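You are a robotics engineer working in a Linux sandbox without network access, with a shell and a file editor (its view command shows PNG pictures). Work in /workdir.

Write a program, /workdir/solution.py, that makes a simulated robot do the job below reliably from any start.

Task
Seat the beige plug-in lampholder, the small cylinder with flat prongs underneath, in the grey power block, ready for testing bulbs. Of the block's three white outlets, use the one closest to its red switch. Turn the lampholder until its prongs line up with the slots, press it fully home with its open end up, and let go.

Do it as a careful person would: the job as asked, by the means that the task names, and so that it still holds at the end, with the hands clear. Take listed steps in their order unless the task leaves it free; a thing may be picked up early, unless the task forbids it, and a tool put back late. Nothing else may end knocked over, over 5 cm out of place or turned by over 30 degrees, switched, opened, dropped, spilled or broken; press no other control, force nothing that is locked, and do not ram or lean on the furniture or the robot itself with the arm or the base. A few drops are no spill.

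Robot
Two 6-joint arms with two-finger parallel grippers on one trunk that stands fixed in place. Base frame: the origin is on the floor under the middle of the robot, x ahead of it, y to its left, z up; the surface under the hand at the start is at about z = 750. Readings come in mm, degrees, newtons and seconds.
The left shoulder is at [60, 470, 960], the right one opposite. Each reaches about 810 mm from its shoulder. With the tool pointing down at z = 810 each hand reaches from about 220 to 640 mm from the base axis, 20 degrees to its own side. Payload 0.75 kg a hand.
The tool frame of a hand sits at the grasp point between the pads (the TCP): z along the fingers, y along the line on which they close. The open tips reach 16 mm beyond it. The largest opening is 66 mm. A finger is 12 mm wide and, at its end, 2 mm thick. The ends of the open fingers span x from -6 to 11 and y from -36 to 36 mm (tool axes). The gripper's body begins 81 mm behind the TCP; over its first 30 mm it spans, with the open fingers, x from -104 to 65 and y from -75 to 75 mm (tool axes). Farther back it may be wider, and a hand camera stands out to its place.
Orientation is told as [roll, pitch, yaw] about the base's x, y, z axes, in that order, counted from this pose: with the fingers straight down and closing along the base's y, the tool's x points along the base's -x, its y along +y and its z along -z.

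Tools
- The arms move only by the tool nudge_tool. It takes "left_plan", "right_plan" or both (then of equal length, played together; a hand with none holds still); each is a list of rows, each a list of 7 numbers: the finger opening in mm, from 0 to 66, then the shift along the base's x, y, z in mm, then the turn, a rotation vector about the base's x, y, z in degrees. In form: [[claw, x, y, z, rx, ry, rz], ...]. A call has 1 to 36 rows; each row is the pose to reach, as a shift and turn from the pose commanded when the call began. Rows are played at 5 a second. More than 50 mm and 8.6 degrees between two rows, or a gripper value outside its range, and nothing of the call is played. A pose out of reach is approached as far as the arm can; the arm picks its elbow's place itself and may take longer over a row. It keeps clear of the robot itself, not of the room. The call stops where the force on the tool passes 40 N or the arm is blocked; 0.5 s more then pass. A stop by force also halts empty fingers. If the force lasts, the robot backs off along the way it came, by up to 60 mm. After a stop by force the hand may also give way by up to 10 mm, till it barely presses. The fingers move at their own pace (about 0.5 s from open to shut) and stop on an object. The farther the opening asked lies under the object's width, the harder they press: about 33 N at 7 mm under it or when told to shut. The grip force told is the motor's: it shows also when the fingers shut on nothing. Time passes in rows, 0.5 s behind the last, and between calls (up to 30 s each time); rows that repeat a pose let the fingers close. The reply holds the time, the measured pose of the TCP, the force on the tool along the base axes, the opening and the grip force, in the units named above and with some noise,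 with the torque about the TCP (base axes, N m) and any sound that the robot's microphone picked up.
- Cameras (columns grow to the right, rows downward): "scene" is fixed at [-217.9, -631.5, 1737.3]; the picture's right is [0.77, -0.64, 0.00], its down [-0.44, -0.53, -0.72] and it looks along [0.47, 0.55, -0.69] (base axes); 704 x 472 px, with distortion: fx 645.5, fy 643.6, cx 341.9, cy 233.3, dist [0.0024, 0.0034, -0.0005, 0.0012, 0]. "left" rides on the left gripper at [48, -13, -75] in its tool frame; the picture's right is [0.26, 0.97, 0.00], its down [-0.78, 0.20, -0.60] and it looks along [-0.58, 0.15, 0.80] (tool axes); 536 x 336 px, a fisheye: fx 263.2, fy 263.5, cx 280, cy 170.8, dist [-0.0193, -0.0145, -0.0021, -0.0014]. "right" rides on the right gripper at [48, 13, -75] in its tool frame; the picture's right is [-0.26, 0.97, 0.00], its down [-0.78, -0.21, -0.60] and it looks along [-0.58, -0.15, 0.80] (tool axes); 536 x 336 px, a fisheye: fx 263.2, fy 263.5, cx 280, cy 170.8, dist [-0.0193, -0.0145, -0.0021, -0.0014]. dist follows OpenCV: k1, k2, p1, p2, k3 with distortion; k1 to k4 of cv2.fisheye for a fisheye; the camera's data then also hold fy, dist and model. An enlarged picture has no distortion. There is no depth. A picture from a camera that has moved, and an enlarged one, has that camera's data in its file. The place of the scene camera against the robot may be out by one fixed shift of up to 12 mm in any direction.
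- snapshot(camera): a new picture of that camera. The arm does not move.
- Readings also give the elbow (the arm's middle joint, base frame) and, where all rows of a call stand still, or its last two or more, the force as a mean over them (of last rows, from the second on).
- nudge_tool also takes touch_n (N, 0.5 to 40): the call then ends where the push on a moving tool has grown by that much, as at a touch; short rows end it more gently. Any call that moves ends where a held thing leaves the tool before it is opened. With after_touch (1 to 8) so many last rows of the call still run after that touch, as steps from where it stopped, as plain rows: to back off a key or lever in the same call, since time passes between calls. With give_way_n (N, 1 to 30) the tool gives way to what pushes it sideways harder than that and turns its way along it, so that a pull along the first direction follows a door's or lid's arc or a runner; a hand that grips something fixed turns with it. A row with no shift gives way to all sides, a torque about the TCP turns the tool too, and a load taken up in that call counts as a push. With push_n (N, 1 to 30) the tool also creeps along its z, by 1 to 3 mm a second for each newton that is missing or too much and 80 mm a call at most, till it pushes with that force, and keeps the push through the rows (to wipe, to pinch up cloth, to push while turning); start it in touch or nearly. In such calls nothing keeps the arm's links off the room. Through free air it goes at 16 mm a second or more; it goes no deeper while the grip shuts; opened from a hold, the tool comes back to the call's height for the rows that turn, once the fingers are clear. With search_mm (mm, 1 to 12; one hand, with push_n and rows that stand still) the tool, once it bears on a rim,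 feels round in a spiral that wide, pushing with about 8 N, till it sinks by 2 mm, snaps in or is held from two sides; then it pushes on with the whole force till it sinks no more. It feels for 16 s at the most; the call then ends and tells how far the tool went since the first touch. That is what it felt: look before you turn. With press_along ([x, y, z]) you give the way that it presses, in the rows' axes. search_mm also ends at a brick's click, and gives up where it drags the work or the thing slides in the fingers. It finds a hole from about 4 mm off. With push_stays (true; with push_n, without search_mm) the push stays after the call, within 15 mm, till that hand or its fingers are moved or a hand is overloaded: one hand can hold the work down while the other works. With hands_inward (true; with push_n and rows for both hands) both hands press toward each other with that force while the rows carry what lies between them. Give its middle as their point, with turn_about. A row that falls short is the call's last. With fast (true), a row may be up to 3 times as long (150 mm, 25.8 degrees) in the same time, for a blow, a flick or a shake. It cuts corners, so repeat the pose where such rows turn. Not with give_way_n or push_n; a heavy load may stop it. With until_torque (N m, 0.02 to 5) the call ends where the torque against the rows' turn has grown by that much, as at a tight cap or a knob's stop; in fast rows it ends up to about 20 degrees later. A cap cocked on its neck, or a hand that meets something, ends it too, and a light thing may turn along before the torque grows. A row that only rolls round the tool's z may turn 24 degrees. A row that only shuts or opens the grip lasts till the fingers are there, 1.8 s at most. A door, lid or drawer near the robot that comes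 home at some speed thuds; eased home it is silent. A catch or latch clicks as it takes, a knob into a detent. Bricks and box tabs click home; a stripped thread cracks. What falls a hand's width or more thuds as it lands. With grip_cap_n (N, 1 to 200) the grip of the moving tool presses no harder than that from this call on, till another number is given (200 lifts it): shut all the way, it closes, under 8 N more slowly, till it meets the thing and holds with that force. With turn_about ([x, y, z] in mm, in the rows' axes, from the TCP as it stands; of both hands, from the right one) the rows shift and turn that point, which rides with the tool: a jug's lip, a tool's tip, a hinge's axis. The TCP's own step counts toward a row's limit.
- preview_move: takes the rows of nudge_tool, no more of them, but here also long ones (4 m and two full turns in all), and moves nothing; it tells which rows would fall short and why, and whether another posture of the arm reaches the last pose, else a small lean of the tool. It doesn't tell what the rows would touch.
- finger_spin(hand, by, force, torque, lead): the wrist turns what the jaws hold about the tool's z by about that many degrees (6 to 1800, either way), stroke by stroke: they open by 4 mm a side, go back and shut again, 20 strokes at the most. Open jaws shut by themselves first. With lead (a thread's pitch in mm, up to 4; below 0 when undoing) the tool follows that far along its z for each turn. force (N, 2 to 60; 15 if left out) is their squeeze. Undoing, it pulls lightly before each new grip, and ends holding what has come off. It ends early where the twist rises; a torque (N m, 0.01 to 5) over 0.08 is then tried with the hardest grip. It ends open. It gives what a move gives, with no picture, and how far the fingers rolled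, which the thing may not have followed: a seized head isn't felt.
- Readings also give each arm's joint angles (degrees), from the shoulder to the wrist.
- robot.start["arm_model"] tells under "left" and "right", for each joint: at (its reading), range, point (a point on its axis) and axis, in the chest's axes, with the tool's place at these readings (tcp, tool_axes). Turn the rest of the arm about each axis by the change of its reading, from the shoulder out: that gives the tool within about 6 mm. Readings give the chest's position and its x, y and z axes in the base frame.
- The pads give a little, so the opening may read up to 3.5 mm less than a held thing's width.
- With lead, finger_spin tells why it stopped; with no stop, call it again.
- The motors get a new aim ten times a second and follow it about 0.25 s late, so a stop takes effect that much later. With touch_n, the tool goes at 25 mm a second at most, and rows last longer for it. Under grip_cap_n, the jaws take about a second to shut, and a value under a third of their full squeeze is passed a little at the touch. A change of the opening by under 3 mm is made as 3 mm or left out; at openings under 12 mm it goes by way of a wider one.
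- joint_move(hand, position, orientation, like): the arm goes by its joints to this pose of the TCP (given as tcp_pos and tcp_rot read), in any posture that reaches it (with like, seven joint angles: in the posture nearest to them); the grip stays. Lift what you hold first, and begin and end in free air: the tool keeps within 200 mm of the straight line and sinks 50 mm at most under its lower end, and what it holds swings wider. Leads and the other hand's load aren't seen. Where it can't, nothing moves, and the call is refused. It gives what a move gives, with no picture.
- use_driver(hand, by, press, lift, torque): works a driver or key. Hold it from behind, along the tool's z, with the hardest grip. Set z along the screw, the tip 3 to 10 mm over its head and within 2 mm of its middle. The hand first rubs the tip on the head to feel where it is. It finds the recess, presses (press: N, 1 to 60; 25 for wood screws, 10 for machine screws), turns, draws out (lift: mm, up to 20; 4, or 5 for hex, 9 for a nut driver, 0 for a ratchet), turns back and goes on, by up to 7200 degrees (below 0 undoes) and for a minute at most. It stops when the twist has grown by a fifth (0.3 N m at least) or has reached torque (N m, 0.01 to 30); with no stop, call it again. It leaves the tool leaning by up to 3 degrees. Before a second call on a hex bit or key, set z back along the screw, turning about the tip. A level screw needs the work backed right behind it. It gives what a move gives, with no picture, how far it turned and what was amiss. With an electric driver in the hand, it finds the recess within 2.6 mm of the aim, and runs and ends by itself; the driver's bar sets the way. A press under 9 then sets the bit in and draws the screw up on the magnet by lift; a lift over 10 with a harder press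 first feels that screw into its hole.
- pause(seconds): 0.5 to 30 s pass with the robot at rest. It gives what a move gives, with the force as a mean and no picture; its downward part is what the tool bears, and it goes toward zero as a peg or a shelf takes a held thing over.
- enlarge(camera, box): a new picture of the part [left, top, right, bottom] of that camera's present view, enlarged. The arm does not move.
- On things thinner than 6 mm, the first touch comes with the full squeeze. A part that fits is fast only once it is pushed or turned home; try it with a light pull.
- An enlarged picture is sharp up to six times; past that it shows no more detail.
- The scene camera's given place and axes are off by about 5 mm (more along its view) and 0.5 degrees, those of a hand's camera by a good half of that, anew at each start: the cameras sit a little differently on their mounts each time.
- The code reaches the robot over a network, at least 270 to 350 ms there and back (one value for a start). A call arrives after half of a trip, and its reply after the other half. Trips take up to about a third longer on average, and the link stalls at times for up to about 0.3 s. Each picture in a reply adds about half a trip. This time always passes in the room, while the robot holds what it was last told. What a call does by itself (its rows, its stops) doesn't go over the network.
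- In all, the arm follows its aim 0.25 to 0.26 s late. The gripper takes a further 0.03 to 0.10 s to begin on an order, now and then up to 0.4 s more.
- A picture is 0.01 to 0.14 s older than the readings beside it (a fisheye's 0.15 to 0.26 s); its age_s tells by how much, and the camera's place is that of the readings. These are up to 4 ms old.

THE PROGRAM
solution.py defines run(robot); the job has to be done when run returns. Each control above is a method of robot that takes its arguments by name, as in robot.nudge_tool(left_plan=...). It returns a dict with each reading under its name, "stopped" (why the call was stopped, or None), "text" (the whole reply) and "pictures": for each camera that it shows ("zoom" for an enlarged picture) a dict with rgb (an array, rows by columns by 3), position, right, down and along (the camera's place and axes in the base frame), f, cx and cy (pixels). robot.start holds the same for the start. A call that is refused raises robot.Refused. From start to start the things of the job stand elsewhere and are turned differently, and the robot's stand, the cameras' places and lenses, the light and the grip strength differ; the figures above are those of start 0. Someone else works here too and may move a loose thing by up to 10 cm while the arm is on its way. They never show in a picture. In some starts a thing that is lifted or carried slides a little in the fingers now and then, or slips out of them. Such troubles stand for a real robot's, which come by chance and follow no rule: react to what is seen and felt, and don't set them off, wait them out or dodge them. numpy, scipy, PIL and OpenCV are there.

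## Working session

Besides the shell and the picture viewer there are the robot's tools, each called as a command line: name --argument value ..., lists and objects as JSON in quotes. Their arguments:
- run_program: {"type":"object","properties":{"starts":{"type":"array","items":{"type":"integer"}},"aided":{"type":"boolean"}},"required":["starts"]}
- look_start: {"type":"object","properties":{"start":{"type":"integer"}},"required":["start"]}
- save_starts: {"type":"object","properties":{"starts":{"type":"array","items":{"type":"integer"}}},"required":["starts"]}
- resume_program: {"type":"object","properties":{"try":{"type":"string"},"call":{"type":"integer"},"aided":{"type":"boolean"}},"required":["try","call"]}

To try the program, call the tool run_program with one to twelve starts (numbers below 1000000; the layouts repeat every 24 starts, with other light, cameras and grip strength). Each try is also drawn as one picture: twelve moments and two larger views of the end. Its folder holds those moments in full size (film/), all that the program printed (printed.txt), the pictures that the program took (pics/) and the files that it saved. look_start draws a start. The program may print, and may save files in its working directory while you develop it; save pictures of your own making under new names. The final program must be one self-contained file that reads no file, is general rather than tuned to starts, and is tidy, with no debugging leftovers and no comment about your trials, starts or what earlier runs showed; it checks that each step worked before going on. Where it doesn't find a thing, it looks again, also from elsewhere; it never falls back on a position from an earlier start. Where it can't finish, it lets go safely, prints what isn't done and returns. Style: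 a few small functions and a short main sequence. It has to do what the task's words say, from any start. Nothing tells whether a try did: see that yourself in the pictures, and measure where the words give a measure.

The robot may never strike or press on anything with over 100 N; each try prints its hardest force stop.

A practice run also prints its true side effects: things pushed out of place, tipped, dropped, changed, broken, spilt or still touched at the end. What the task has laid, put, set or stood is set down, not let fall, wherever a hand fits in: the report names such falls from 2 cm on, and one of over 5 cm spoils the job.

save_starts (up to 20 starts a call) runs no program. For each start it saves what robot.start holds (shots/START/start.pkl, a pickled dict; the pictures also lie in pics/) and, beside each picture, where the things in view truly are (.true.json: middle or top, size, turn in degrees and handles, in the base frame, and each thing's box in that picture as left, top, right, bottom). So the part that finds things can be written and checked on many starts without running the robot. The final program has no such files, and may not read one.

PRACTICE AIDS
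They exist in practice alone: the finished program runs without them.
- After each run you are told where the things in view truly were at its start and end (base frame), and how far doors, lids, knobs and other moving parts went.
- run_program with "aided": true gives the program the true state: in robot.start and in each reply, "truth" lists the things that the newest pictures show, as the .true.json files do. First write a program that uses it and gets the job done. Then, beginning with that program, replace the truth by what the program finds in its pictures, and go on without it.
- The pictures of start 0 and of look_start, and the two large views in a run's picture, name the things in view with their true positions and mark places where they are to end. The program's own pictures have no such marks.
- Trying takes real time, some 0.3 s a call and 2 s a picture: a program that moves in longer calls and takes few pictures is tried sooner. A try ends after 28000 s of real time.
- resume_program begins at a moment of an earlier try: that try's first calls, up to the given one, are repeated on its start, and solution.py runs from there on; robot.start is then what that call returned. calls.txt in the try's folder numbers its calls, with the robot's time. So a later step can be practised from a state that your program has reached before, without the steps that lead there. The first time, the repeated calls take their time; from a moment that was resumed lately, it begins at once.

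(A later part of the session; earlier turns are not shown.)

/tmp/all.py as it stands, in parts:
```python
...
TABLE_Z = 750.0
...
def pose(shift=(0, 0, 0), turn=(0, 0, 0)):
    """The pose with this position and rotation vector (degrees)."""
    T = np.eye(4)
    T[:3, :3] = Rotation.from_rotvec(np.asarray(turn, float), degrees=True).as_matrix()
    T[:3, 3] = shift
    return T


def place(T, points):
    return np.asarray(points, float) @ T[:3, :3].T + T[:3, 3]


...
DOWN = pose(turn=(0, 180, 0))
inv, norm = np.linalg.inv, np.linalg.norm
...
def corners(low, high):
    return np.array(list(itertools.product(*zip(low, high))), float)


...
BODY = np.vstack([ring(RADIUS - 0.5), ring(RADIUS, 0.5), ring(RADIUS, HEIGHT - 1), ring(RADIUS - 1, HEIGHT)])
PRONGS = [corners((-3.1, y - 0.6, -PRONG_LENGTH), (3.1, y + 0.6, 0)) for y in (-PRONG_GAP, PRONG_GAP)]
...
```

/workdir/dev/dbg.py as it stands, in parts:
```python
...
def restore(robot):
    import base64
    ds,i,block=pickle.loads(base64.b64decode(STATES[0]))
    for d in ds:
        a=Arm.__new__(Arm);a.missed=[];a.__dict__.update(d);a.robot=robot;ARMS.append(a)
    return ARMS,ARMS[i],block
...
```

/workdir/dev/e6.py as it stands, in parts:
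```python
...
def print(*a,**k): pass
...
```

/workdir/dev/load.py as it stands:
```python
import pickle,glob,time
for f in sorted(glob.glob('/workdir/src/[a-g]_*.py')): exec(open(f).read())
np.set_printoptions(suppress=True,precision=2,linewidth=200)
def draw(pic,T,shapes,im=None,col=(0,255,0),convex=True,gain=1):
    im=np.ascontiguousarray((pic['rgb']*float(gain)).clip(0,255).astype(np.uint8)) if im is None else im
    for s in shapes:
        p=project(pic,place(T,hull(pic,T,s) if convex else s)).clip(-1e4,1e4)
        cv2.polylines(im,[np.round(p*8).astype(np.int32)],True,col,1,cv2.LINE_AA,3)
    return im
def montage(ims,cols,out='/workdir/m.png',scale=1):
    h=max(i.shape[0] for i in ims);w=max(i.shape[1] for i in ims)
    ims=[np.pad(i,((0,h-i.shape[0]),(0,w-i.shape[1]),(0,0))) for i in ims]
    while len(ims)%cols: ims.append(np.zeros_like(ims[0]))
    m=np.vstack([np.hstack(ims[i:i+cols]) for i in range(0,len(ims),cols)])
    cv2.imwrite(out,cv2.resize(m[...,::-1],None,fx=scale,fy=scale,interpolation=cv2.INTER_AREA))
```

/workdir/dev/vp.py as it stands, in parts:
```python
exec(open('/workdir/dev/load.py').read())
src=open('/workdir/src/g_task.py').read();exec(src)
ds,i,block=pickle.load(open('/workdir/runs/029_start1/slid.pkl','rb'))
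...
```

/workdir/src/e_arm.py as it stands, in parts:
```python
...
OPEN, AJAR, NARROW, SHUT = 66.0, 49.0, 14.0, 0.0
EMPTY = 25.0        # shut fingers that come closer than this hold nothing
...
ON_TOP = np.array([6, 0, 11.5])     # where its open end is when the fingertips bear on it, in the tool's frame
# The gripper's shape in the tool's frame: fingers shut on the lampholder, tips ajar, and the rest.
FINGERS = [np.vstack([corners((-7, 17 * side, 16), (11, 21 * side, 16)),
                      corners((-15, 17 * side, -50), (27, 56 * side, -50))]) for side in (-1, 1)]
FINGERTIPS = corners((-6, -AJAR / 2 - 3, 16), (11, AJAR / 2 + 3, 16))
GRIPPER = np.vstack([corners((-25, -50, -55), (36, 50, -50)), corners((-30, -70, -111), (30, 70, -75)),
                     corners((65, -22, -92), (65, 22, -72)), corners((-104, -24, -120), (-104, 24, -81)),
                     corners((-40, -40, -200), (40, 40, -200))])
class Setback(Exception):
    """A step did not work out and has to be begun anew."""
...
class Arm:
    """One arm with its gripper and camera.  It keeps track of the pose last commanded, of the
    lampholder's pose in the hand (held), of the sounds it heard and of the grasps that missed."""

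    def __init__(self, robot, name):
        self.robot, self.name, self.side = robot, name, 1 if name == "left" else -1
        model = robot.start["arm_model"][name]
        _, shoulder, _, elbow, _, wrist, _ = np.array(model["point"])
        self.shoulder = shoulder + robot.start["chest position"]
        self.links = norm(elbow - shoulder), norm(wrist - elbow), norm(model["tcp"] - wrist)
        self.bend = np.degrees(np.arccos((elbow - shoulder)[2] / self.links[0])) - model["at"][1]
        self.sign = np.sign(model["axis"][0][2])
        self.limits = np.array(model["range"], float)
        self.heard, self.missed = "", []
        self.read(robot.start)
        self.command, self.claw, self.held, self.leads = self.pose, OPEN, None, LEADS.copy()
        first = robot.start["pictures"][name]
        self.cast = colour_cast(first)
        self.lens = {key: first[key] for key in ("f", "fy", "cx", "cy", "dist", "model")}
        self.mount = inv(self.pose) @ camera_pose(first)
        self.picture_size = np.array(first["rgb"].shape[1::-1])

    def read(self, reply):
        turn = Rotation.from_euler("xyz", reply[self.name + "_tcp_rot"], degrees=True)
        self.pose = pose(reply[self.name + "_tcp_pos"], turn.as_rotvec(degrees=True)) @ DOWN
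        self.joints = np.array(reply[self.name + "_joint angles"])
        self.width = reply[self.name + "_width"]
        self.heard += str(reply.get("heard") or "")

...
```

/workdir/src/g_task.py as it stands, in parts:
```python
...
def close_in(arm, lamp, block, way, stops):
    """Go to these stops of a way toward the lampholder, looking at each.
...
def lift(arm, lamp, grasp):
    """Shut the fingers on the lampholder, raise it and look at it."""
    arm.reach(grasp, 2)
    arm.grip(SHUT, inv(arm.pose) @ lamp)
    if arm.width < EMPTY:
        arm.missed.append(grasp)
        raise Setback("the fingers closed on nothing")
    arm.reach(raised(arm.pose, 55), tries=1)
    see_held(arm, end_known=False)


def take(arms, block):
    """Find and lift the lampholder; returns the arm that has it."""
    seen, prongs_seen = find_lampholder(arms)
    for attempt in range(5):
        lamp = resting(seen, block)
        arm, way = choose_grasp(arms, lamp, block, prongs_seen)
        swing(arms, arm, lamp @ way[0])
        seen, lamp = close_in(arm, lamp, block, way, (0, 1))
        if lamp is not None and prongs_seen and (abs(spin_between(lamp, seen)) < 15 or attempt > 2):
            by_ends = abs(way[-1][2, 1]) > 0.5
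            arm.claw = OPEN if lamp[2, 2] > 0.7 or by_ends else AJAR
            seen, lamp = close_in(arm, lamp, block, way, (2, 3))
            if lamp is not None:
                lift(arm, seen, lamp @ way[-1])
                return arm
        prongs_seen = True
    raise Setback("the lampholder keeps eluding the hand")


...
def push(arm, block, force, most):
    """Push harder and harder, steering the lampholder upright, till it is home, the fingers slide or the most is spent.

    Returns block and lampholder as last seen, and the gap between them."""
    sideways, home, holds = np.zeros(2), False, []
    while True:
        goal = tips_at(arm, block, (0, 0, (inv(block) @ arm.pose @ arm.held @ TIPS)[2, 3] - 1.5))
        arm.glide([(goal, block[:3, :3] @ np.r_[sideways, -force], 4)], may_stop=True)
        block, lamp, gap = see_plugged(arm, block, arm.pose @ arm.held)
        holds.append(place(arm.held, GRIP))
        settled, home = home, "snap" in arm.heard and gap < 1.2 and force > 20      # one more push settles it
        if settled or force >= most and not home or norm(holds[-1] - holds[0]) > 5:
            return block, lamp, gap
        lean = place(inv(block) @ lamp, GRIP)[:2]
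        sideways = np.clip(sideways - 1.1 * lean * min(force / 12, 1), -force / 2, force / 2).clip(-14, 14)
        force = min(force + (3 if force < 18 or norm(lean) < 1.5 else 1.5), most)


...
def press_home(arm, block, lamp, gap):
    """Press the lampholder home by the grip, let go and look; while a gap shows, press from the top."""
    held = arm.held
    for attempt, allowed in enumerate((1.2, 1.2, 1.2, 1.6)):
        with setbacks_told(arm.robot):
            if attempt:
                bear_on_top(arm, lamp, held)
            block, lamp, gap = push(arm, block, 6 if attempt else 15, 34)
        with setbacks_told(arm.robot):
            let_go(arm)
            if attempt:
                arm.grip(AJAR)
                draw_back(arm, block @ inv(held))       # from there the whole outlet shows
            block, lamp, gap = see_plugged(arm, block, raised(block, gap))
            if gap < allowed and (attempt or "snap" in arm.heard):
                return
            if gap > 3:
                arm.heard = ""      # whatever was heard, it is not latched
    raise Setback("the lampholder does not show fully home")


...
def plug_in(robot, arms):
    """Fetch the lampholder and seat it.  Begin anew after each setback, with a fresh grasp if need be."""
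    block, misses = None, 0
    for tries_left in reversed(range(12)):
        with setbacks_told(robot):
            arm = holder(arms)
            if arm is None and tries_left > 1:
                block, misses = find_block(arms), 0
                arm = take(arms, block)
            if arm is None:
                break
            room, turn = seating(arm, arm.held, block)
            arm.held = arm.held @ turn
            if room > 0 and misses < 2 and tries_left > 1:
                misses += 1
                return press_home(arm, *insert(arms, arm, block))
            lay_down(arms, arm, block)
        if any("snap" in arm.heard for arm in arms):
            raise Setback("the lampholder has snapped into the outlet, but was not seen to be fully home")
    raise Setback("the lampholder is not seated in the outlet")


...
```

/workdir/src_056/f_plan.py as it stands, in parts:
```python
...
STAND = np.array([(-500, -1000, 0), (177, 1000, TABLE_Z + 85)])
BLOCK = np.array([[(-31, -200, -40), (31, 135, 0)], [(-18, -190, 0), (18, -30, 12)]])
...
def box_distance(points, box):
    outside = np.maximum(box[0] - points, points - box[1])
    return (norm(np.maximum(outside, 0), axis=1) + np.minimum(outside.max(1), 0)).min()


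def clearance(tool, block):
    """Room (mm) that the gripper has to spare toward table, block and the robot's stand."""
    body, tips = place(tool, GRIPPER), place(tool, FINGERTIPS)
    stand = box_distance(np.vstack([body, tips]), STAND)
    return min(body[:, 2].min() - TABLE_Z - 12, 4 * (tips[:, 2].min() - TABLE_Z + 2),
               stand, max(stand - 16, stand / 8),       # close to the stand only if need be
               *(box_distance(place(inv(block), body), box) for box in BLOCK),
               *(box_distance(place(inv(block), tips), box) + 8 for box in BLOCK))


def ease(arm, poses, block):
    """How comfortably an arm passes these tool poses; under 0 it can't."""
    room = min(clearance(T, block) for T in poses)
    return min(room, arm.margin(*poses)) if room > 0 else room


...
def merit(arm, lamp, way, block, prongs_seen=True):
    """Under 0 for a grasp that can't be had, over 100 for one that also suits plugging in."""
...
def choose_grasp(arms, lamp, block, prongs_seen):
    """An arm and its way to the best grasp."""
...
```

```bash
cd /workdir && sed -n 1,62p runs/059_start135/verbose.txt | sed 's/   */ /g; s/\.0\([],]\)/\1/g; s/ step \[[^]]*\]//; s/ q \[[^]]*\]//' | cut -c1-200
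```

```text
 1 joint l 1.6 step None -> [351.6, 328.2, 1021.3] [0.3, 1.6, -19.7] F [13.6, -7.4, 5.6] w 65.9 
 2 joint r 3.2 step None -> [330.1, -82.4, 1003.7] [-0.9, 15.5, 14.3] F [-15.9, -19.3, -9.1] w 65.9 
fit_block see_block [[500.9 -7.3 777.7] z[ -5. 4. 100.] yaw92]
find_block [[500.9 -7.3 790. ] z[ -0. -0. 100.] yaw92]
 4 joint r 5.9 step None -> [330.2, -81.6, 1003.6] [-0.7, 15.5, 14.5] F [-12.1, -16.3, -5.6] w 65.9 
see_resting [[387.6 -50.9 754.9] z[ -3. 6. 100.] yaw93] 0.75 0.00 truth ([375, -35, 778], -112, 0)
find_lampholder [[387.6 -50.9 754.9] z[ -3. 6. 100.] yaw93] False
choose_grasp right [[387.1 -54.8 794.5] z[ 10. 79. -60.] yaw173] False take 23.92 seat 7.42
 7 joint r 10.7 step None -> [373.5, -138.2, 900.1] [2.9, -51.5, 80.8] F [13.4, 7.3, -4.5] w 65.9 
 8 nudge r 12.7 -> [378.4, -139.4, 850.4] [-0.2, -52.8, 82.5] F [3.8, 0.9, 4.7] w 65.9 
see_resting [[361.4 -25.7 757.4] z[ -2. 4. 100.] yaw-104] 0.76 66.15 truth ([375, -35, 778], -112, 0)
see_resting [[361.4 -27.3 758.9] z[ -2. 1. 100.] yaw-105] 0.79 87.26 truth ([375, -35, 778], -112, 0)
 11 nudge r 17.1 -> [353.8, -78.1, 810.4] [-2.1, -52.2, 84.3] F [-8, -10.4, 6.2] w 65.9 
see_resting [[401.7 92.2 761. ] z[-31. -95. -0.] yaw-18] 0.82 0.00 truth ([409, 50, 768], -112, 90)
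choose_grasp left [[392.7 65.7 771.5] z[ 18. 30. -94.] yaw-18] True take 11.40 seat 2.27
 13 nudge r 20.0 -> [349.3, -104.3, 844] [-2.3, -52.2, 84.5] F [9.3, 9.3, -8.9] w 65.9 
 14 nudge r 22.4 -> [350.3, -107, 915.5] [-2.7, -52.1, 84.6] F [-1.7, -0.7, -8.9] w 65.9 
 15 joint r 25.1 step None -> [348.7, -328.8, 1016.2] [-0.1, 2.3, 20.5] F [-0.1, 0.6, -9.5] w 65.9 
 16 joint l 27.3 step None -> [375.3, 44.6, 907.2] [4.5, 20.1, -106.2] F [-15.3, 27, -4.1] w 65.9 
 17 nudge l 29.2 -> [376.9, 41.2, 866.8] [5, 20.1, -106.2] F [3.3, -6.7, 6.1] w 65.9 
see_resting [[403.1 37.6 768. ] z[38. 92. -0.] yaw155] 0.81 116.42 truth ([409, 50, 768], -112, 90)
see_resting [[402.8 37.1 769.8] z[37. 93. -1.] yaw157] 0.70 116.68 truth ([409, 50, 768], -112, 90)
choose_grasp left [[412.8 63.3 771.5] z[-13. -59. -79.] yaw158] True take 8.63 seat 12.18
 20 nudge l 33.3 -> [370.2, 30.5, 911.3] [5, 20, -106.4] F [-13.8, 27.2, -4.6] w 65.9 
 21 nudge l 34.8 -> [370.2, 30, 913.7] [5, 20, -106.5] F [-10.5, 20.8, -2.1] w 65.9 
 22 joint l 37.4 step None -> [420.6, 119, 893.4] [-5.6, 36, 64] F [16.8, -10.9, -3.4] w 65.9 
 23 nudge l 39.5 -> [423.3, 119.9, 854.3] [-8.5, 36.6, 63] F [4.3, -3, 6.3] w 65.9 
see_resting [[407.1 38.4 764.2] z[37. 93. 2.] yaw-118] 0.78 -21.68 truth ([409, 50, 768], -112, 90)
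see_resting [[407.2 39.2 766.2] z[37. 93. 2.] yaw120] 0.76 -25.31 truth ([409, 50, 768], -112, 90)
 26 nudge l 43.4 -> [420.6, 86.7, 821.5] [-9.2, 35.6, 62.9] F [-13.3, 10.4, 4.6] w 65.9 
see_resting [[407.9 39.4 766.8] z[37. 93. 3.] yaw158] 0.80 -30.54 truth ([409, 50, 768], -112, 90)
choose_grasp left [[417.9 65.6 771.5] z[-14. -59. -79.] yaw158] True take 9.04 seat 10.42
 28 nudge l 46.5 -> [423.3, 108.5, 858] [-8.6, 35.5, 63.2] F [15.1, -11.3, -6.9] w 65.9 
 29 nudge l 48.6 -> [423.7, 107.9, 914.8] [-8.4, 35.5, 63.1] F [-2, 0, -9.1] w 65.9 
 30 joint l 49.7 step None -> [429.3, 119.9, 911.9] [-7.2, 36.2, 63.9] F [-2, -0.4, 3.1] w 65.9 
 31 nudge l 51.7 -> [429.2, 119.7, 855.7] [-7.8, 36.5, 63.6] F [4.6, -3.3, 6.4] w 65.9 
see_resting [[407.2 38.3 764.9] z[38. 93. 1.] yaw54] 0.78 -18.86 truth ([409, 50, 768], -112, 90)
see_resting [[407.5 39.2 766.6] z[37. 93. 1.] yaw106] 0.76 -4.29 truth ([409, 50, 768], -112, 90)
 34 nudge l 55.5 -> [419.7, 86.9, 819.8] [-7.3, 36.3, 64.2] F [-12.8, 9.8, 5] w 65.9 
see_resting [[407.4 39.2 766.5] z[37. 93. 3.] yaw158] 0.80 -28.24 truth ([409, 50, 768], -112, 90)
 36 nudge l 58.2 -> [417.1, 72.3, 793.1] [-7, 35.2, 63.6] F [-12.1, 11.3, 4.8] w 49.1 
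see_resting [[407.6 39.8 768. ] z[37. 93. -3.] yaw158] 0.73 -31.20 truth ([409, 50, 768], -112, 90)
 38 nudge l 60.8 -> [419.8, 65.5, 783.7] [-9.5, 38.6, 61.4] F [-21, 19.4, 21.6] w 45.6 
 39 nudge l 62.3 -> [420.1, 64, 783.9] [-9.2, 38.9, 62] F [-14.4, 15.8, 21.6] w 45.6 
 40 nudge l 63.7 -> [419.9, 63.1, 784] [-8.9, 38.9, 62.4] F [-14.7, 16.2, 22.3] w 45.6 
see_resting [[419.1 34.9 767.5] z[38. 93. -3.] yaw160] 0.68 44.98 truth ([421, 46, 768], -22, 90)
 42 nudge l 66.1 -> [421.3, 60.1, 784.8] [-8.4, 39.2, 61.4] F [-12.2, 10.3, 13.2] w 44.5 stopped in row 4 (left hand): the force on the tool passed its limit at 40 N (the readings are from after the s
take SETBACK stopped in row 4 (left hand): the force on the tool passed its limit at 40 N (the readings are from after the stop); the commanded pose is now the measured one
 43 nudge l 67.9 -> [427.4, 84.8, 823.1] [-8.1, 39.3, 61.8] F [15.1, -11.2, -9.8] w 49.1 
 44 nudge l 70.6 -> [426.4, 85.7, 913.3] [-7.9, 39.1, 62.3] F [-1.3, 1.2, -8.5] w 65.9 
 45 joint l 72.6 step None -> [352.9, 326.6, 1020.5] [-0.1, 1.4, -19.8] F [13.4, -7.5, 1.9] w 65.9 
 46 joint r 74.7 step None -> [331.1, -81.9, 1003.5] [-0.4, 15.4, 14.7] F [-16, -20.4, -9] w 65.9 
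fit_block see_block [[500.8 -7.3 778. ] z[ -3. 5. 100.] yaw91]
find_block [[500.8 -7.3 790. ] z[ 0. -0. 100.] yaw91]
 48 joint r 77.3 step None -> [331.1, -81.4, 1003.8] [-0.4, 15.4, 14.7] F [-13.5, -17.9, -6.7] w 65.9 
see_resting [[ 420.2 -156.1 776. ] z[ 1. 100. 1.] yaw88] 0.00 0.00 truth ([422, 45, 767], -22, 90)
see_resting [[436.4 29.6 735.5] z[ -2. 3. 100.] yaw88] 0.24 0.00 truth ([422, 45, 767], -22, 90)
see_resting [[515.9 -73.3 739.3] z[ -6. 100. -0.] yaw-177] 0.03 -20.65 truth ([422, 45, 767], -22, 90)
 53 joint r 82.6 step None -> [351.1, -327.9, 1020.9] [-0.3, 2.1, 20] F [13.1, 7.1, 4.3] w 65.9 
 54 joint l 84.6 step None -> [291.2, 82.7, 1004.1] [0.9, 30.3, 0.5] F [-15.9, 18.4, -7.1] w 65.9 
see_resting [[418.8 33.3 770.6] z[38. 93. 0.] yaw158] 0.73 83.17 truth ([422, 45, 767], -22, 90)
find_lampholder [[418.8 33.3 770.6] z[38. 93. 0.] yaw158] True
```

```bash
cd /workdir && python3 - <<'EOF'
exec(open('/workdir/dev/load.py').read())
T=pose((416.8,64.5,783.7),Rotation.from_euler('xyz',[-9.5,38.6,61.4],degrees=True).as_rotvec(degrees=True))@DOWN
print(T[:3,:3])
for y in range(20,150,15): print(y,place(inv(T),(459,y,789)).round(0))
EOF
ls runs/059_start135/pics | sed -n 1,20p; ls runs/059_start135/film
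```

```text
[[-0.37 -0.92 -0.15]
 [-0.69  0.38 -0.62]
 [ 0.62 -0.13 -0.77]]
20 [ 18. -56.  17.]
35 [  8. -51.   8.]
50 [ -3. -45.  -1.]
65 [-13. -39. -11.]
80 [-23. -33. -20.]
95 [-33. -28. -29.]
110 [-44. -22. -39.]
125 [-54. -16. -48.]
140 [-64. -10. -57.]
000_left.json
000_left.png
000_right.json
000_right.png
000_scene.json
000_scene.png
003_right.json
003_right.png
006_right.json
006_right.png
007_zoom.json
007_zoom.png
011_zoom.json
011_zoom.png
012_zoom.json
012_zoom.png
014_zoom.json
014_zoom.png
022_zoom.json
022_zoom.png
00_0s.png
01_20s.png
02_43s.png
03_61s.png
04_78s.png
05_96s.png
06_122s.png
07_145s.png
08_172s.png
09_204s.png
10_255s.png
11_290s.png
```

```bash
cd /workdir && python3 - <<'EOF'
p='src/e_arm.py';s=open(p).read()
s=s.replace('''FINGERTIPS = corners((-6, -AJAR / 2 - 3, 16), (11, AJAR / 2 + 3, 16))
''','''FINGERTIPS = corners((-6, -AJAR / 2 - 3, 16), (11, AJAR / 2 + 3, 16))
FINGER_BACKS = np.vstack(np.linspace(FINGERTIPS, corners((-15, -56, -50), (27, 56, -50)), 6)[1:-1])
''').replace("fingers shut on the lampholder, tips ajar, and the rest.","fingers shut on the lampholder, their tips and backs ajar, and the rest.")
s=s.replace('''    lampholder's pose in the hand (held), of the sounds it heard and of the grasps that missed."""''','''    lampholder's pose in the hand (held), of whether that has snapped home and of the grasps that missed."""''')
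s=s.replace('self.heard, self.missed = "", []','self.snapped, self.missed = False, []')
s=s.replace('''self.heard += str(reply.get("heard") or "")''','''self.snapped |= "snap" in str(reply.get("heard"))''')
open(p,'w').write(s)

p='src/f_plan.py';s=open(p).read()
old=s[s.index('def clearance('):s.index('def ease(')]
new='''def clearance(tool, block):
    """Room (mm) that the gripper has to spare toward table, block and stand; tight spots count for just over 0."""
    body, tips, backs = (place(tool, part) for part in (GRIPPER, FINGERTIPS, FINGER_BACKS))
    stand = box_distance(np.vstack([body, tips]), STAND)
    to_body, to_tips, to_backs = (min(box_distance(place(inv(block), part), box) for box in BLOCK)
                                  for part in (body, tips, backs))
    return min(body[:, 2].min() - TABLE_Z - 12, 4 * (tips[:, 2].min() - TABLE_Z + 2),
               stand, max(stand - 16, stand / 8), to_body, to_tips + 8, max(2 * to_backs - 12, 1 + to_backs / 12))


'''
s=s.replace(old,new)
open(p,'w').write(s)

p='src/g_task.py';s=open(p).read()
s=s.replace('''        settled, home = home, "snap" in arm.heard and gap < 1.2 and force > 20      # one more push settles it
''','''        arm.snapped |= gap < 0.6        # a snap between two moves goes unheard
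        settled, home = home, arm.snapped and gap < 1.2 and force > 20      # one more push settles it
''')
s=s.replace('''            if gap < allowed and (attempt or "snap" in arm.heard):
                return
            if gap > 3:
                arm.heard = ""      # whatever was heard, it is not latched
''','''            arm.snapped = gap < 0.6 or arm.snapped and gap < 3
            if gap < allowed and (attempt or arm.snapped):
                return
''')
s=s.replace('any("snap" in arm.heard for arm in arms)','any(arm.snapped for arm in arms)')
open(p,'w').write(s)
EOF
sed -i 's/a.missed=\[\];/a.missed=[];a.snapped=False;/' dev/dbg.py
grep -n heard src/*.py; awk 'length>120' src/*.py
cat > dev/evnear.py <<'EOF'
import sys
exec(open('/workdir/dev/load.py').read())
from multiprocessing import Pool
class R: start=pickle.load(open('/workdir/shots/0/start.pkl','rb'))
arms=[Arm(R,'left'),Arm(R,'right')]
block=pose((490,5,790),(0,0,0))
new=clearance
def old(tool, block):
    body, tips = place(tool, GRIPPER), place(tool, FINGERTIPS)
    stand = box_distance(np.vstack([body, tips]), STAND)
    return min(body[:, 2].min() - TABLE_Z - 12, 4 * (tips[:, 2].min() - TABLE_Z + 2), stand, max(stand - 16, stand / 8),
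               *(box_distance(place(inv(block), body), box) for box in BLOCK),
               *(box_distance(place(inv(block), tips), box) + 8 for box in BLOCK))
def case(a):
    global clearance
    d,az,kind=a
    lamp=pose((0,40,767.5),(0,0,az))@pose(turn=(0,-90,0))@pose((0,0,-20),(0,0,37)) if kind else pose((0,40,766.5),(0,0,az))
    x=np.vstack([place(lamp,BODY),*[place(lamp,p) for p in PRONGS]])[:,0].max()
    lamp=pose((459-d-x,0,0))@lamp;o=''
    for clearance in (old,new):
        try:
            arm,way=choose_grasp(arms,lamp,block,True);T=lamp@way[-1]
            o+=' | %s m%5.1f backs %4.1f tips %4.1f %s'%(arm.name[0],merit(arm,lamp,way,block),box_distance(place(inv(block)@T,FINGER_BACKS),BLOCK[0]),box_distance(place(inv(block)@T,FINGERTIPS),BLOCK[0]),'END' if abs(way[-1][2,1])>.5 else '   ')
        except Setback: o+=' | none'
    return f'{d} {az} {kind}'+o
if __name__=='__main__':
    for r in Pool(2).map(case,[(d,az,1) for d in (0,10,22) for az in (0,30,60,90,120,150,180,250)]+[(d,az,0) for d in (0,15) for az in (0,60,120)]): print(r)
EOF
time python3 dev/evnear.py
```

```text
src/e_arm.py:62:        self.snapped |= "snap" in str(reply.get("heard"))
src/g_task.py:310:        arm.snapped |= gap < 0.6        # a snap between two moves goes unheard
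0 0 1 | l m113.2 backs 30.8 tips 27.0     | l m109.1 backs 31.5 tips 26.1    
0 30 1 | l m113.2 backs 14.4 tips 13.2     | l m109.1 backs 15.1 tips 12.5    
0 60 1 | l m104.9 backs -6.1 tips -3.4     | l m 13.4 backs 18.6 tips 13.4 END
0 90 1 | l m 20.0 backs 17.0 tips 12.4 END | l m 20.0 backs 17.0 tips 12.4 END
0 120 1 | r m  7.1 backs -2.8 tips -0.9     | r m 15.4 backs 13.7 tips 10.9 END
0 150 1 | r m 11.3 backs  6.2 tips  9.1     | r m  2.1 backs  7.0 tips  9.4    
0 180 1 | l m 18.0 backs  7.4 tips 17.0     | l m 15.4 backs 13.7 tips 12.2    
0 250 1 | l m102.5 backs -12.9 tips -5.3     | l m 18.5 backs 16.3 tips 12.9 END
10 0 1 | l m113.2 backs 40.8 tips 37.0     | l m109.1 backs 41.5 tips 36.1    
10 30 1 | l m113.2 backs 24.4 tips 23.2     | l m109.1 backs 25.1 tips 22.5    
10 60 1 | l m103.6 backs  5.5 tips  6.1     | l m  6.0 backs  9.0 tips  9.8    
10 90 1 | l m  7.8 backs -5.4 tips -0.2     | l m 20.0 backs 24.6 tips 21.3 END
10 120 1 | r m 11.4 backs  2.4 tips  3.6     | r m  5.5 backs  8.8 tips  9.6    
10 150 1 | r m 12.6 backs 16.2 tips 19.1     | r m 12.6 backs 16.2 tips 19.1    
10 180 1 | l m 19.2 backs 15.6 tips 27.0     | l m 17.9 backs 17.4 tips 27.0    
10 250 1 | l m108.6 backs -11.2 tips  5.8     | l m 20.0 backs 24.5 tips 22.1 END
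22 0 1 | l m113.2 backs 52.8 tips 49.0     | l m109.1 backs 53.5 tips 48.1    
22 30 1 | l m113.2 backs 36.4 tips 35.2     | l m109.1 backs 37.1 tips 34.5    
22 60 1 | l m105.3 backs 17.5 tips 18.1     | l m 20.0 backs 17.3 tips 21.1    
22 90 1 | l m 17.8 backs  7.9 tips 11.4     | l m 10.8 backs 11.4 tips 11.8    
22 120 1 | r m 12.8 backs 14.4 tips 15.6     | r m 12.8 backs 14.4 tips 15.6    
22 150 1 | r m 14.0 backs 27.5 tips 31.1     | r m 14.0 backs 27.5 tips 31.1    
22 180 1 | l m 20.0 backs 27.0 tips 39.0     | l m 20.0 backs 27.0 tips 39.0    
22 250 1 | l m108.6 backs -5.3 tips 17.8     | l m 18.5 backs 15.2 tips 17.6    
0 0 0 | l m111.7 backs 17.1 tips  5.1     | l m106.8 backs  9.0 tips -0.3    
0 60 0 | l m109.7 backs 14.8 tips  2.8     | l m109.7 backs 14.8 tips  2.8    
0 120 0 | r m108.9 backs 14.8 tips  2.8     | r m108.9 backs 14.8 tips  2.8    
15 0 0 | r m115.4 backs 18.2 tips  9.6     | l m109.4 backs 16.1 tips  8.0    
15 60 0 | l m119.5 backs 22.9 tips 13.4     | l m119.5 backs 22.9 tips 13.4    
15 120 0 | r m117.6 backs 19.8 tips 12.0     | r m117.6 backs 19.8 tips 12.0    
real	0m7.964s
user	0m14.521s
sys	0m0.088s
```

```bash
cd /workdir && python3 - <<'EOF'
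p='src/f_plan.py';s=open(p).read()
old=s[s.index('def clearance('):s.index('def ease(')]
new='''def clearance(tool, block):
    """Room (mm) that the gripper has to spare toward table, block and the robot's stand."""
    body, tips = place(tool, GRIPPER), place(tool, FINGERTIPS)
    stand = box_distance(np.vstack([body, tips]), STAND)
    edge = box_distance(place(inv(block) @ tool, FINGER_BACKS), BLOCK[0])
    return min(body[:, 2].min() - TABLE_Z - 12, 4 * (tips[:, 2].min() - TABLE_Z + 2),
               stand, max(stand - 16, stand / 8), max(4 * edge - 26, 1 + edge / 12),    # close only if need be
               *(box_distance(place(inv(block), body), box) for box in BLOCK),
               *(box_distance(place(inv(block), tips), box) + 8 for box in BLOCK))


'''
s=s.replace(old,new)
open(p,'w').write(s)
EOF
python3 dev/evnear.py
```

```text
0 0 1 | l m113.2 backs 30.8 tips 27.0     | l m113.2 backs 30.8 tips 27.0    
0 30 1 | l m113.2 backs 14.4 tips 13.2     | l m113.2 backs 14.4 tips 13.2    
0 60 1 | l m104.9 backs -6.1 tips -3.4     | l m 16.5 backs 10.6 tips  9.7 END
0 90 1 | l m 20.0 backs 17.0 tips 12.4 END | l m 20.0 backs 17.0 tips 12.4 END
0 120 1 | r m  7.1 backs -2.8 tips -0.9     | r m 17.6 backs 13.7 tips 10.9 END
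0 150 1 | r m 11.3 backs  6.2 tips  9.1     | r m  2.2 backs  7.0 tips  9.4    
0 180 1 | l m 18.0 backs  7.4 tips 17.0     | l m 18.1 backs 13.7 tips 12.2    
0 250 1 | l m102.5 backs -12.9 tips -5.3     | l m 20.0 backs 14.5 tips 12.1 END
10 0 1 | l m113.2 backs 40.8 tips 37.0     | l m113.2 backs 40.8 tips 37.0    
10 30 1 | l m113.2 backs 24.4 tips 23.2     | l m113.2 backs 24.4 tips 23.2    
10 60 1 | l m103.6 backs  5.5 tips  6.1     | l m  6.7 backs  9.0 tips  9.8    
10 90 1 | l m  7.8 backs -5.4 tips -0.2     | l m 20.0 backs 24.6 tips 21.3 END
10 120 1 | r m 11.4 backs  2.4 tips  3.6     | r m  6.7 backs  8.8 tips  9.6    
10 150 1 | r m 12.6 backs 16.2 tips 19.1     | r m 12.6 backs 16.2 tips 19.1    
10 180 1 | l m 19.2 backs 15.6 tips 27.0     | l m 19.2 backs 15.6 tips 27.0    
10 250 1 | l m108.6 backs -11.2 tips  5.8     | l m 20.0 backs 24.5 tips 22.1 END
22 0 1 | l m113.2 backs 52.8 tips 49.0     | l m113.2 backs 52.8 tips 49.0    
22 30 1 | l m113.2 backs 36.4 tips 35.2     | l m113.2 backs 36.4 tips 35.2    
22 60 1 | l m105.3 backs 17.5 tips 18.1     | l m105.3 backs 17.5 tips 18.1    
22 90 1 | l m 17.8 backs  7.9 tips 11.4     | l m 14.5 backs 11.4 tips 11.8    
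22 120 1 | r m 12.8 backs 14.4 tips 15.6     | r m 12.8 backs 14.4 tips 15.6    
22 150 1 | r m 14.0 backs 27.5 tips 31.1     | r m 14.0 backs 27.5 tips 31.1    
22 180 1 | l m 20.0 backs 27.0 tips 39.0     | l m 20.0 backs 27.0 tips 39.0    
22 250 1 | l m108.6 backs -5.3 tips 17.8     | l m 20.0 backs 12.0 tips 13.8    
0 0 0 | l m111.7 backs 17.1 tips  5.1     | l m111.7 backs 17.1 tips  5.1    
0 60 0 | l m109.7 backs 14.8 tips  2.8     | l m109.7 backs 14.8 tips  2.8    
0 120 0 | r m108.9 backs 14.8 tips  2.8     | r m108.9 backs 14.8 tips  2.8    
15 0 0 | r m115.4 backs 18.2 tips  9.6     | r m115.4 backs 18.2 tips  9.6    
15 60 0 | l m119.5 backs 22.9 tips 13.4     | l m119.5 backs 22.9 tips 13.4    
15 120 0 | r m117.6 backs 19.8 tips 12.0     | r m117.6 backs 19.8 tips 12.0    
```

```bash
cd /workdir && cat > dev/evlevel.py <<'EOF'
import os
exec(open('/workdir/dev/load.py').read())
rows=[]
for d in sorted(glob.glob('/workdir/runs/05[069]*')+glob.glob('/workdir/runs/04[0-3]*')+glob.glob('/workdir/runs/03[5-9]*')):
    try: LOG=pickle.load(open(d+'/log.pkl','rb'))
    except Exception: continue
    tr=None;cur=None
    for e in LOG:
        if e[0]=='move':
            for t in e[4].get('truth') or []:
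                if t['name']=='right bench outlet': tr=np.array(t['centre'])
    for e in LOG:
        if e[0]=='move': o=e[4];h=e[1];cur=np.array(o[h+'_tcp_pos'])
        if e[0]=='fit_block' and e[1][2]=='see_block' and tr is not None and cur is not None and cur[2]>950:
            T=e[2][0];eye=np.array(e[1][0]['position'])
            turn=Rotation.align_vectors([(0,0,1)],[T[:3,2]])[0].as_rotvec(degrees=True)
            r=[T[:3,3]-tr]
            for c in (eye,cur): r.append((pose(c,turn)@pose(-c)@T)[:3,3]-tr)
            rows.append(np.array(r)-(0,0,9));break
rows=np.array(rows);print(len(rows));print('mean',rows.mean(0).round(1));print('rms',np.sqrt((rows**2).mean(0)).round(1));print('max',abs(rows).max(0).round(1))
EOF
python3 dev/evlevel.py
```

```text
44
mean [[ 1.  -3.8 -0.9]
 [-9.6 -3.9 -7.6]
 [-6.6 -3.9 -6.7]]
rms [[ 7.9  9.3  5. ]
 [10.5  8.1  8.7]
 [ 7.6  7.4  7.7]]
max [[15.9 20.9 14.6]
 [21.2 20.5 18.4]
 [14.8 17.4 16.9]]
```

```bash
cd /workdir && python3 - <<'EOF'
p='src/f_plan.py';s=open(p).read()
s=s.replace('''    edge = box_distance(place(inv(block) @ tool, FINGER_BACKS), BLOCK[0])
''','''    edge = box_distance(place(inv(block) @ tool, FINGER_BACKS) * (1, 1, 3), BLOCK[0] * (1, 1, 3))    # heights are surer
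''').replace("max(4 * edge - 26, 1 + edge / 12),    # close","max(edge - 12, 1 + edge / 14),    # close")
open(p,'w').write(s)
p='src/g_task.py';s=open(p).read()
s=s.replace('''    if arm.width < EMPTY:
        arm.missed.append(grasp)
        raise Setback("the fingers closed on nothing")
''','''    if arm.width < EMPTY:
        raise Setback("the fingers closed on nothing")
''')
s=s.replace('''            seen, lamp = close_in(arm, lamp, block, way, (2, 3))
            if lamp is not None:
                lift(arm, seen, lamp @ way[-1])
                return arm
''','''            arm.missed.append(lamp @ way[-1])       # a setback from here on leaves it listed
            seen, lamp = close_in(arm, lamp, block, way, (2, 3))
            if lamp is not None:
                lift(arm, seen, lamp @ way[-1])
            arm.missed.pop()
            if arm.held is not None:
                return arm
''')
open(p,'w').write(s)
EOF
awk 'length>120' src/*.py; python3 dev/evnear.py
```

```text
0 0 1 | l m113.2 backs 30.8 tips 27.0     | l m113.2 backs 30.8 tips 27.0    
0 30 1 | l m113.2 backs 14.4 tips 13.2     | l m104.6 backs 15.8 tips 12.6    
0 60 1 | l m104.9 backs -6.1 tips -3.4     | l m  6.6 backs 18.6 tips 13.4 END
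0 90 1 | l m 20.0 backs 17.0 tips 12.4 END | l m 15.7 backs 27.7 tips 19.3 END
0 120 1 | r m  7.1 backs -2.8 tips -0.9     | r m  6.4 backs 18.4 tips 13.2 END
0 150 1 | r m 11.3 backs  6.2 tips  9.1     | r m  1.5 backs  7.0 tips  9.4    
0 180 1 | l m 18.0 backs  7.4 tips 17.0     | l m  2.3 backs 14.3 tips 10.5    
0 250 1 | l m102.5 backs -12.9 tips -5.3     | l m 11.1 backs 23.1 tips 16.1 END
10 0 1 | l m113.2 backs 40.8 tips 37.0     | l m113.2 backs 40.8 tips 37.0    
10 30 1 | l m113.2 backs 24.4 tips 23.2     | l m113.1 backs 24.4 tips 23.2    
10 60 1 | l m103.6 backs  5.5 tips  6.1     | l m 13.4 backs 28.6 tips 23.4 END
10 90 1 | l m  7.8 backs -5.4 tips -0.2     | l m 20.0 backs 35.9 tips 28.4 END
10 120 1 | r m 11.4 backs  2.4 tips  3.6     | r m 13.8 backs 26.9 tips 22.4 END
10 150 1 | r m 12.6 backs 16.2 tips 19.1     | r m  5.0 backs 17.0 tips 19.4    
10 180 1 | l m 19.2 backs 15.6 tips 27.0     | l m  8.6 backs 19.8 tips 27.0    
10 250 1 | l m108.6 backs -11.2 tips  5.8     | l m 19.0 backs 31.5 tips 25.4 END
22 0 1 | l m113.2 backs 52.8 tips 49.0     | l m113.2 backs 52.8 tips 49.0    
22 30 1 | l m113.2 backs 36.4 tips 35.2     | l m113.2 backs 36.4 tips 35.2    
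22 60 1 | l m105.3 backs 17.5 tips 18.1     | l m105.3 backs 17.5 tips 18.1    
22 90 1 | l m 17.8 backs  7.9 tips 11.4     | l m 20.0 backs 34.4 tips 32.3 END
22 120 1 | r m 12.8 backs 14.4 tips 15.6     | r m  7.2 backs 19.2 tips 21.1    
22 150 1 | r m 14.0 backs 27.5 tips 31.1     | r m 14.0 backs 27.5 tips 31.1    
22 180 1 | l m 20.0 backs 27.0 tips 39.0     | l m 17.2 backs 29.8 tips 39.0    
22 250 1 | l m108.6 backs -5.3 tips 17.8     | l m  5.2 backs 18.5 tips 18.5    
0 0 0 | l m111.7 backs 17.1 tips  5.1     | l m111.7 backs 17.1 tips  5.1    
0 60 0 | l m109.7 backs 14.8 tips  2.8     | l m109.7 backs 14.8 tips  2.8    
0 120 0 | r m108.9 backs 14.8 tips  2.8     | r m108.9 backs 14.8 tips  2.8    
15 0 0 | r m115.4 backs 18.2 tips  9.6     | r m115.4 backs 18.2 tips  9.6    
15 60 0 | l m119.5 backs 22.9 tips 13.4     | l m119.5 backs 22.9 tips 13.4    
15 120 0 | r m117.6 backs 19.8 tips 12.0     | r m117.6 backs 19.8 tips 12.0    
```

```bash
cd /workdir && sed -i 's|max(edge - 12, 1 + edge / 14),    # close|max(edge - 8, 1 + edge / 10),     # close|' src/f_plan.py && python3 dev/evnear.py | cut -d'|' -f1,3 | paste - - | cut -c1-120; ./mk.sh /dev/null && echo ok
```

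```text
0 0 1 | l m113.2 backs 30.8 tips 27.0    	0 30 1 | l m107.9 backs 15.1 tips 12.5    
0 60 1 | l m 10.6 backs 18.6 tips 13.4 END	0 90 1 | l m 19.1 backs 27.7 tips 19.3 END
0 120 1 | r m 10.4 backs 18.4 tips 13.2 END	0 150 1 | r m  1.7 backs  7.0 tips  9.4    
0 180 1 | l m  2.6 backs 10.6 tips 17.0    	0 250 1 | l m 13.5 backs 21.5 tips 15.4 END
10 0 1 | l m113.2 backs 40.8 tips 37.0    	10 30 1 | l m113.2 backs 24.4 tips 23.2    
10 60 1 | l m 13.4 backs 28.6 tips 23.4 END	10 90 1 | l m 20.0 backs 26.9 tips 22.4 END
10 120 1 | r m 15.7 backs 23.7 tips 20.9 END	10 150 1 | r m  8.2 backs 16.2 tips 19.1    
10 180 1 | l m 12.6 backs 19.5 tips 27.0    	10 250 1 | l m 19.0 backs 31.5 tips 25.4 END
22 0 1 | l m113.2 backs 52.8 tips 49.0    	22 30 1 | l m113.2 backs 36.4 tips 35.2    
22 60 1 | l m105.3 backs 17.5 tips 18.1    	22 90 1 | l m  5.2 backs 13.2 tips 12.3    
22 120 1 | r m 11.1 backs 19.2 tips 21.1    	22 150 1 | r m 14.0 backs 27.5 tips 31.1    
22 180 1 | l m 20.0 backs 27.0 tips 39.0    	22 250 1 | l m  8.7 backs 16.7 tips 17.9    
0 0 0 | l m111.7 backs 17.1 tips  5.1    	0 60 0 | l m109.7 backs 14.8 tips  2.8    
0 120 0 | r m108.9 backs 14.8 tips  2.8    	15 0 0 | r m115.4 backs 18.2 tips  9.6    
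15 60 0 | l m119.5 backs 22.9 tips 13.4    	15 120 0 | r m117.6 backs 19.8 tips 12.0    
ok
```

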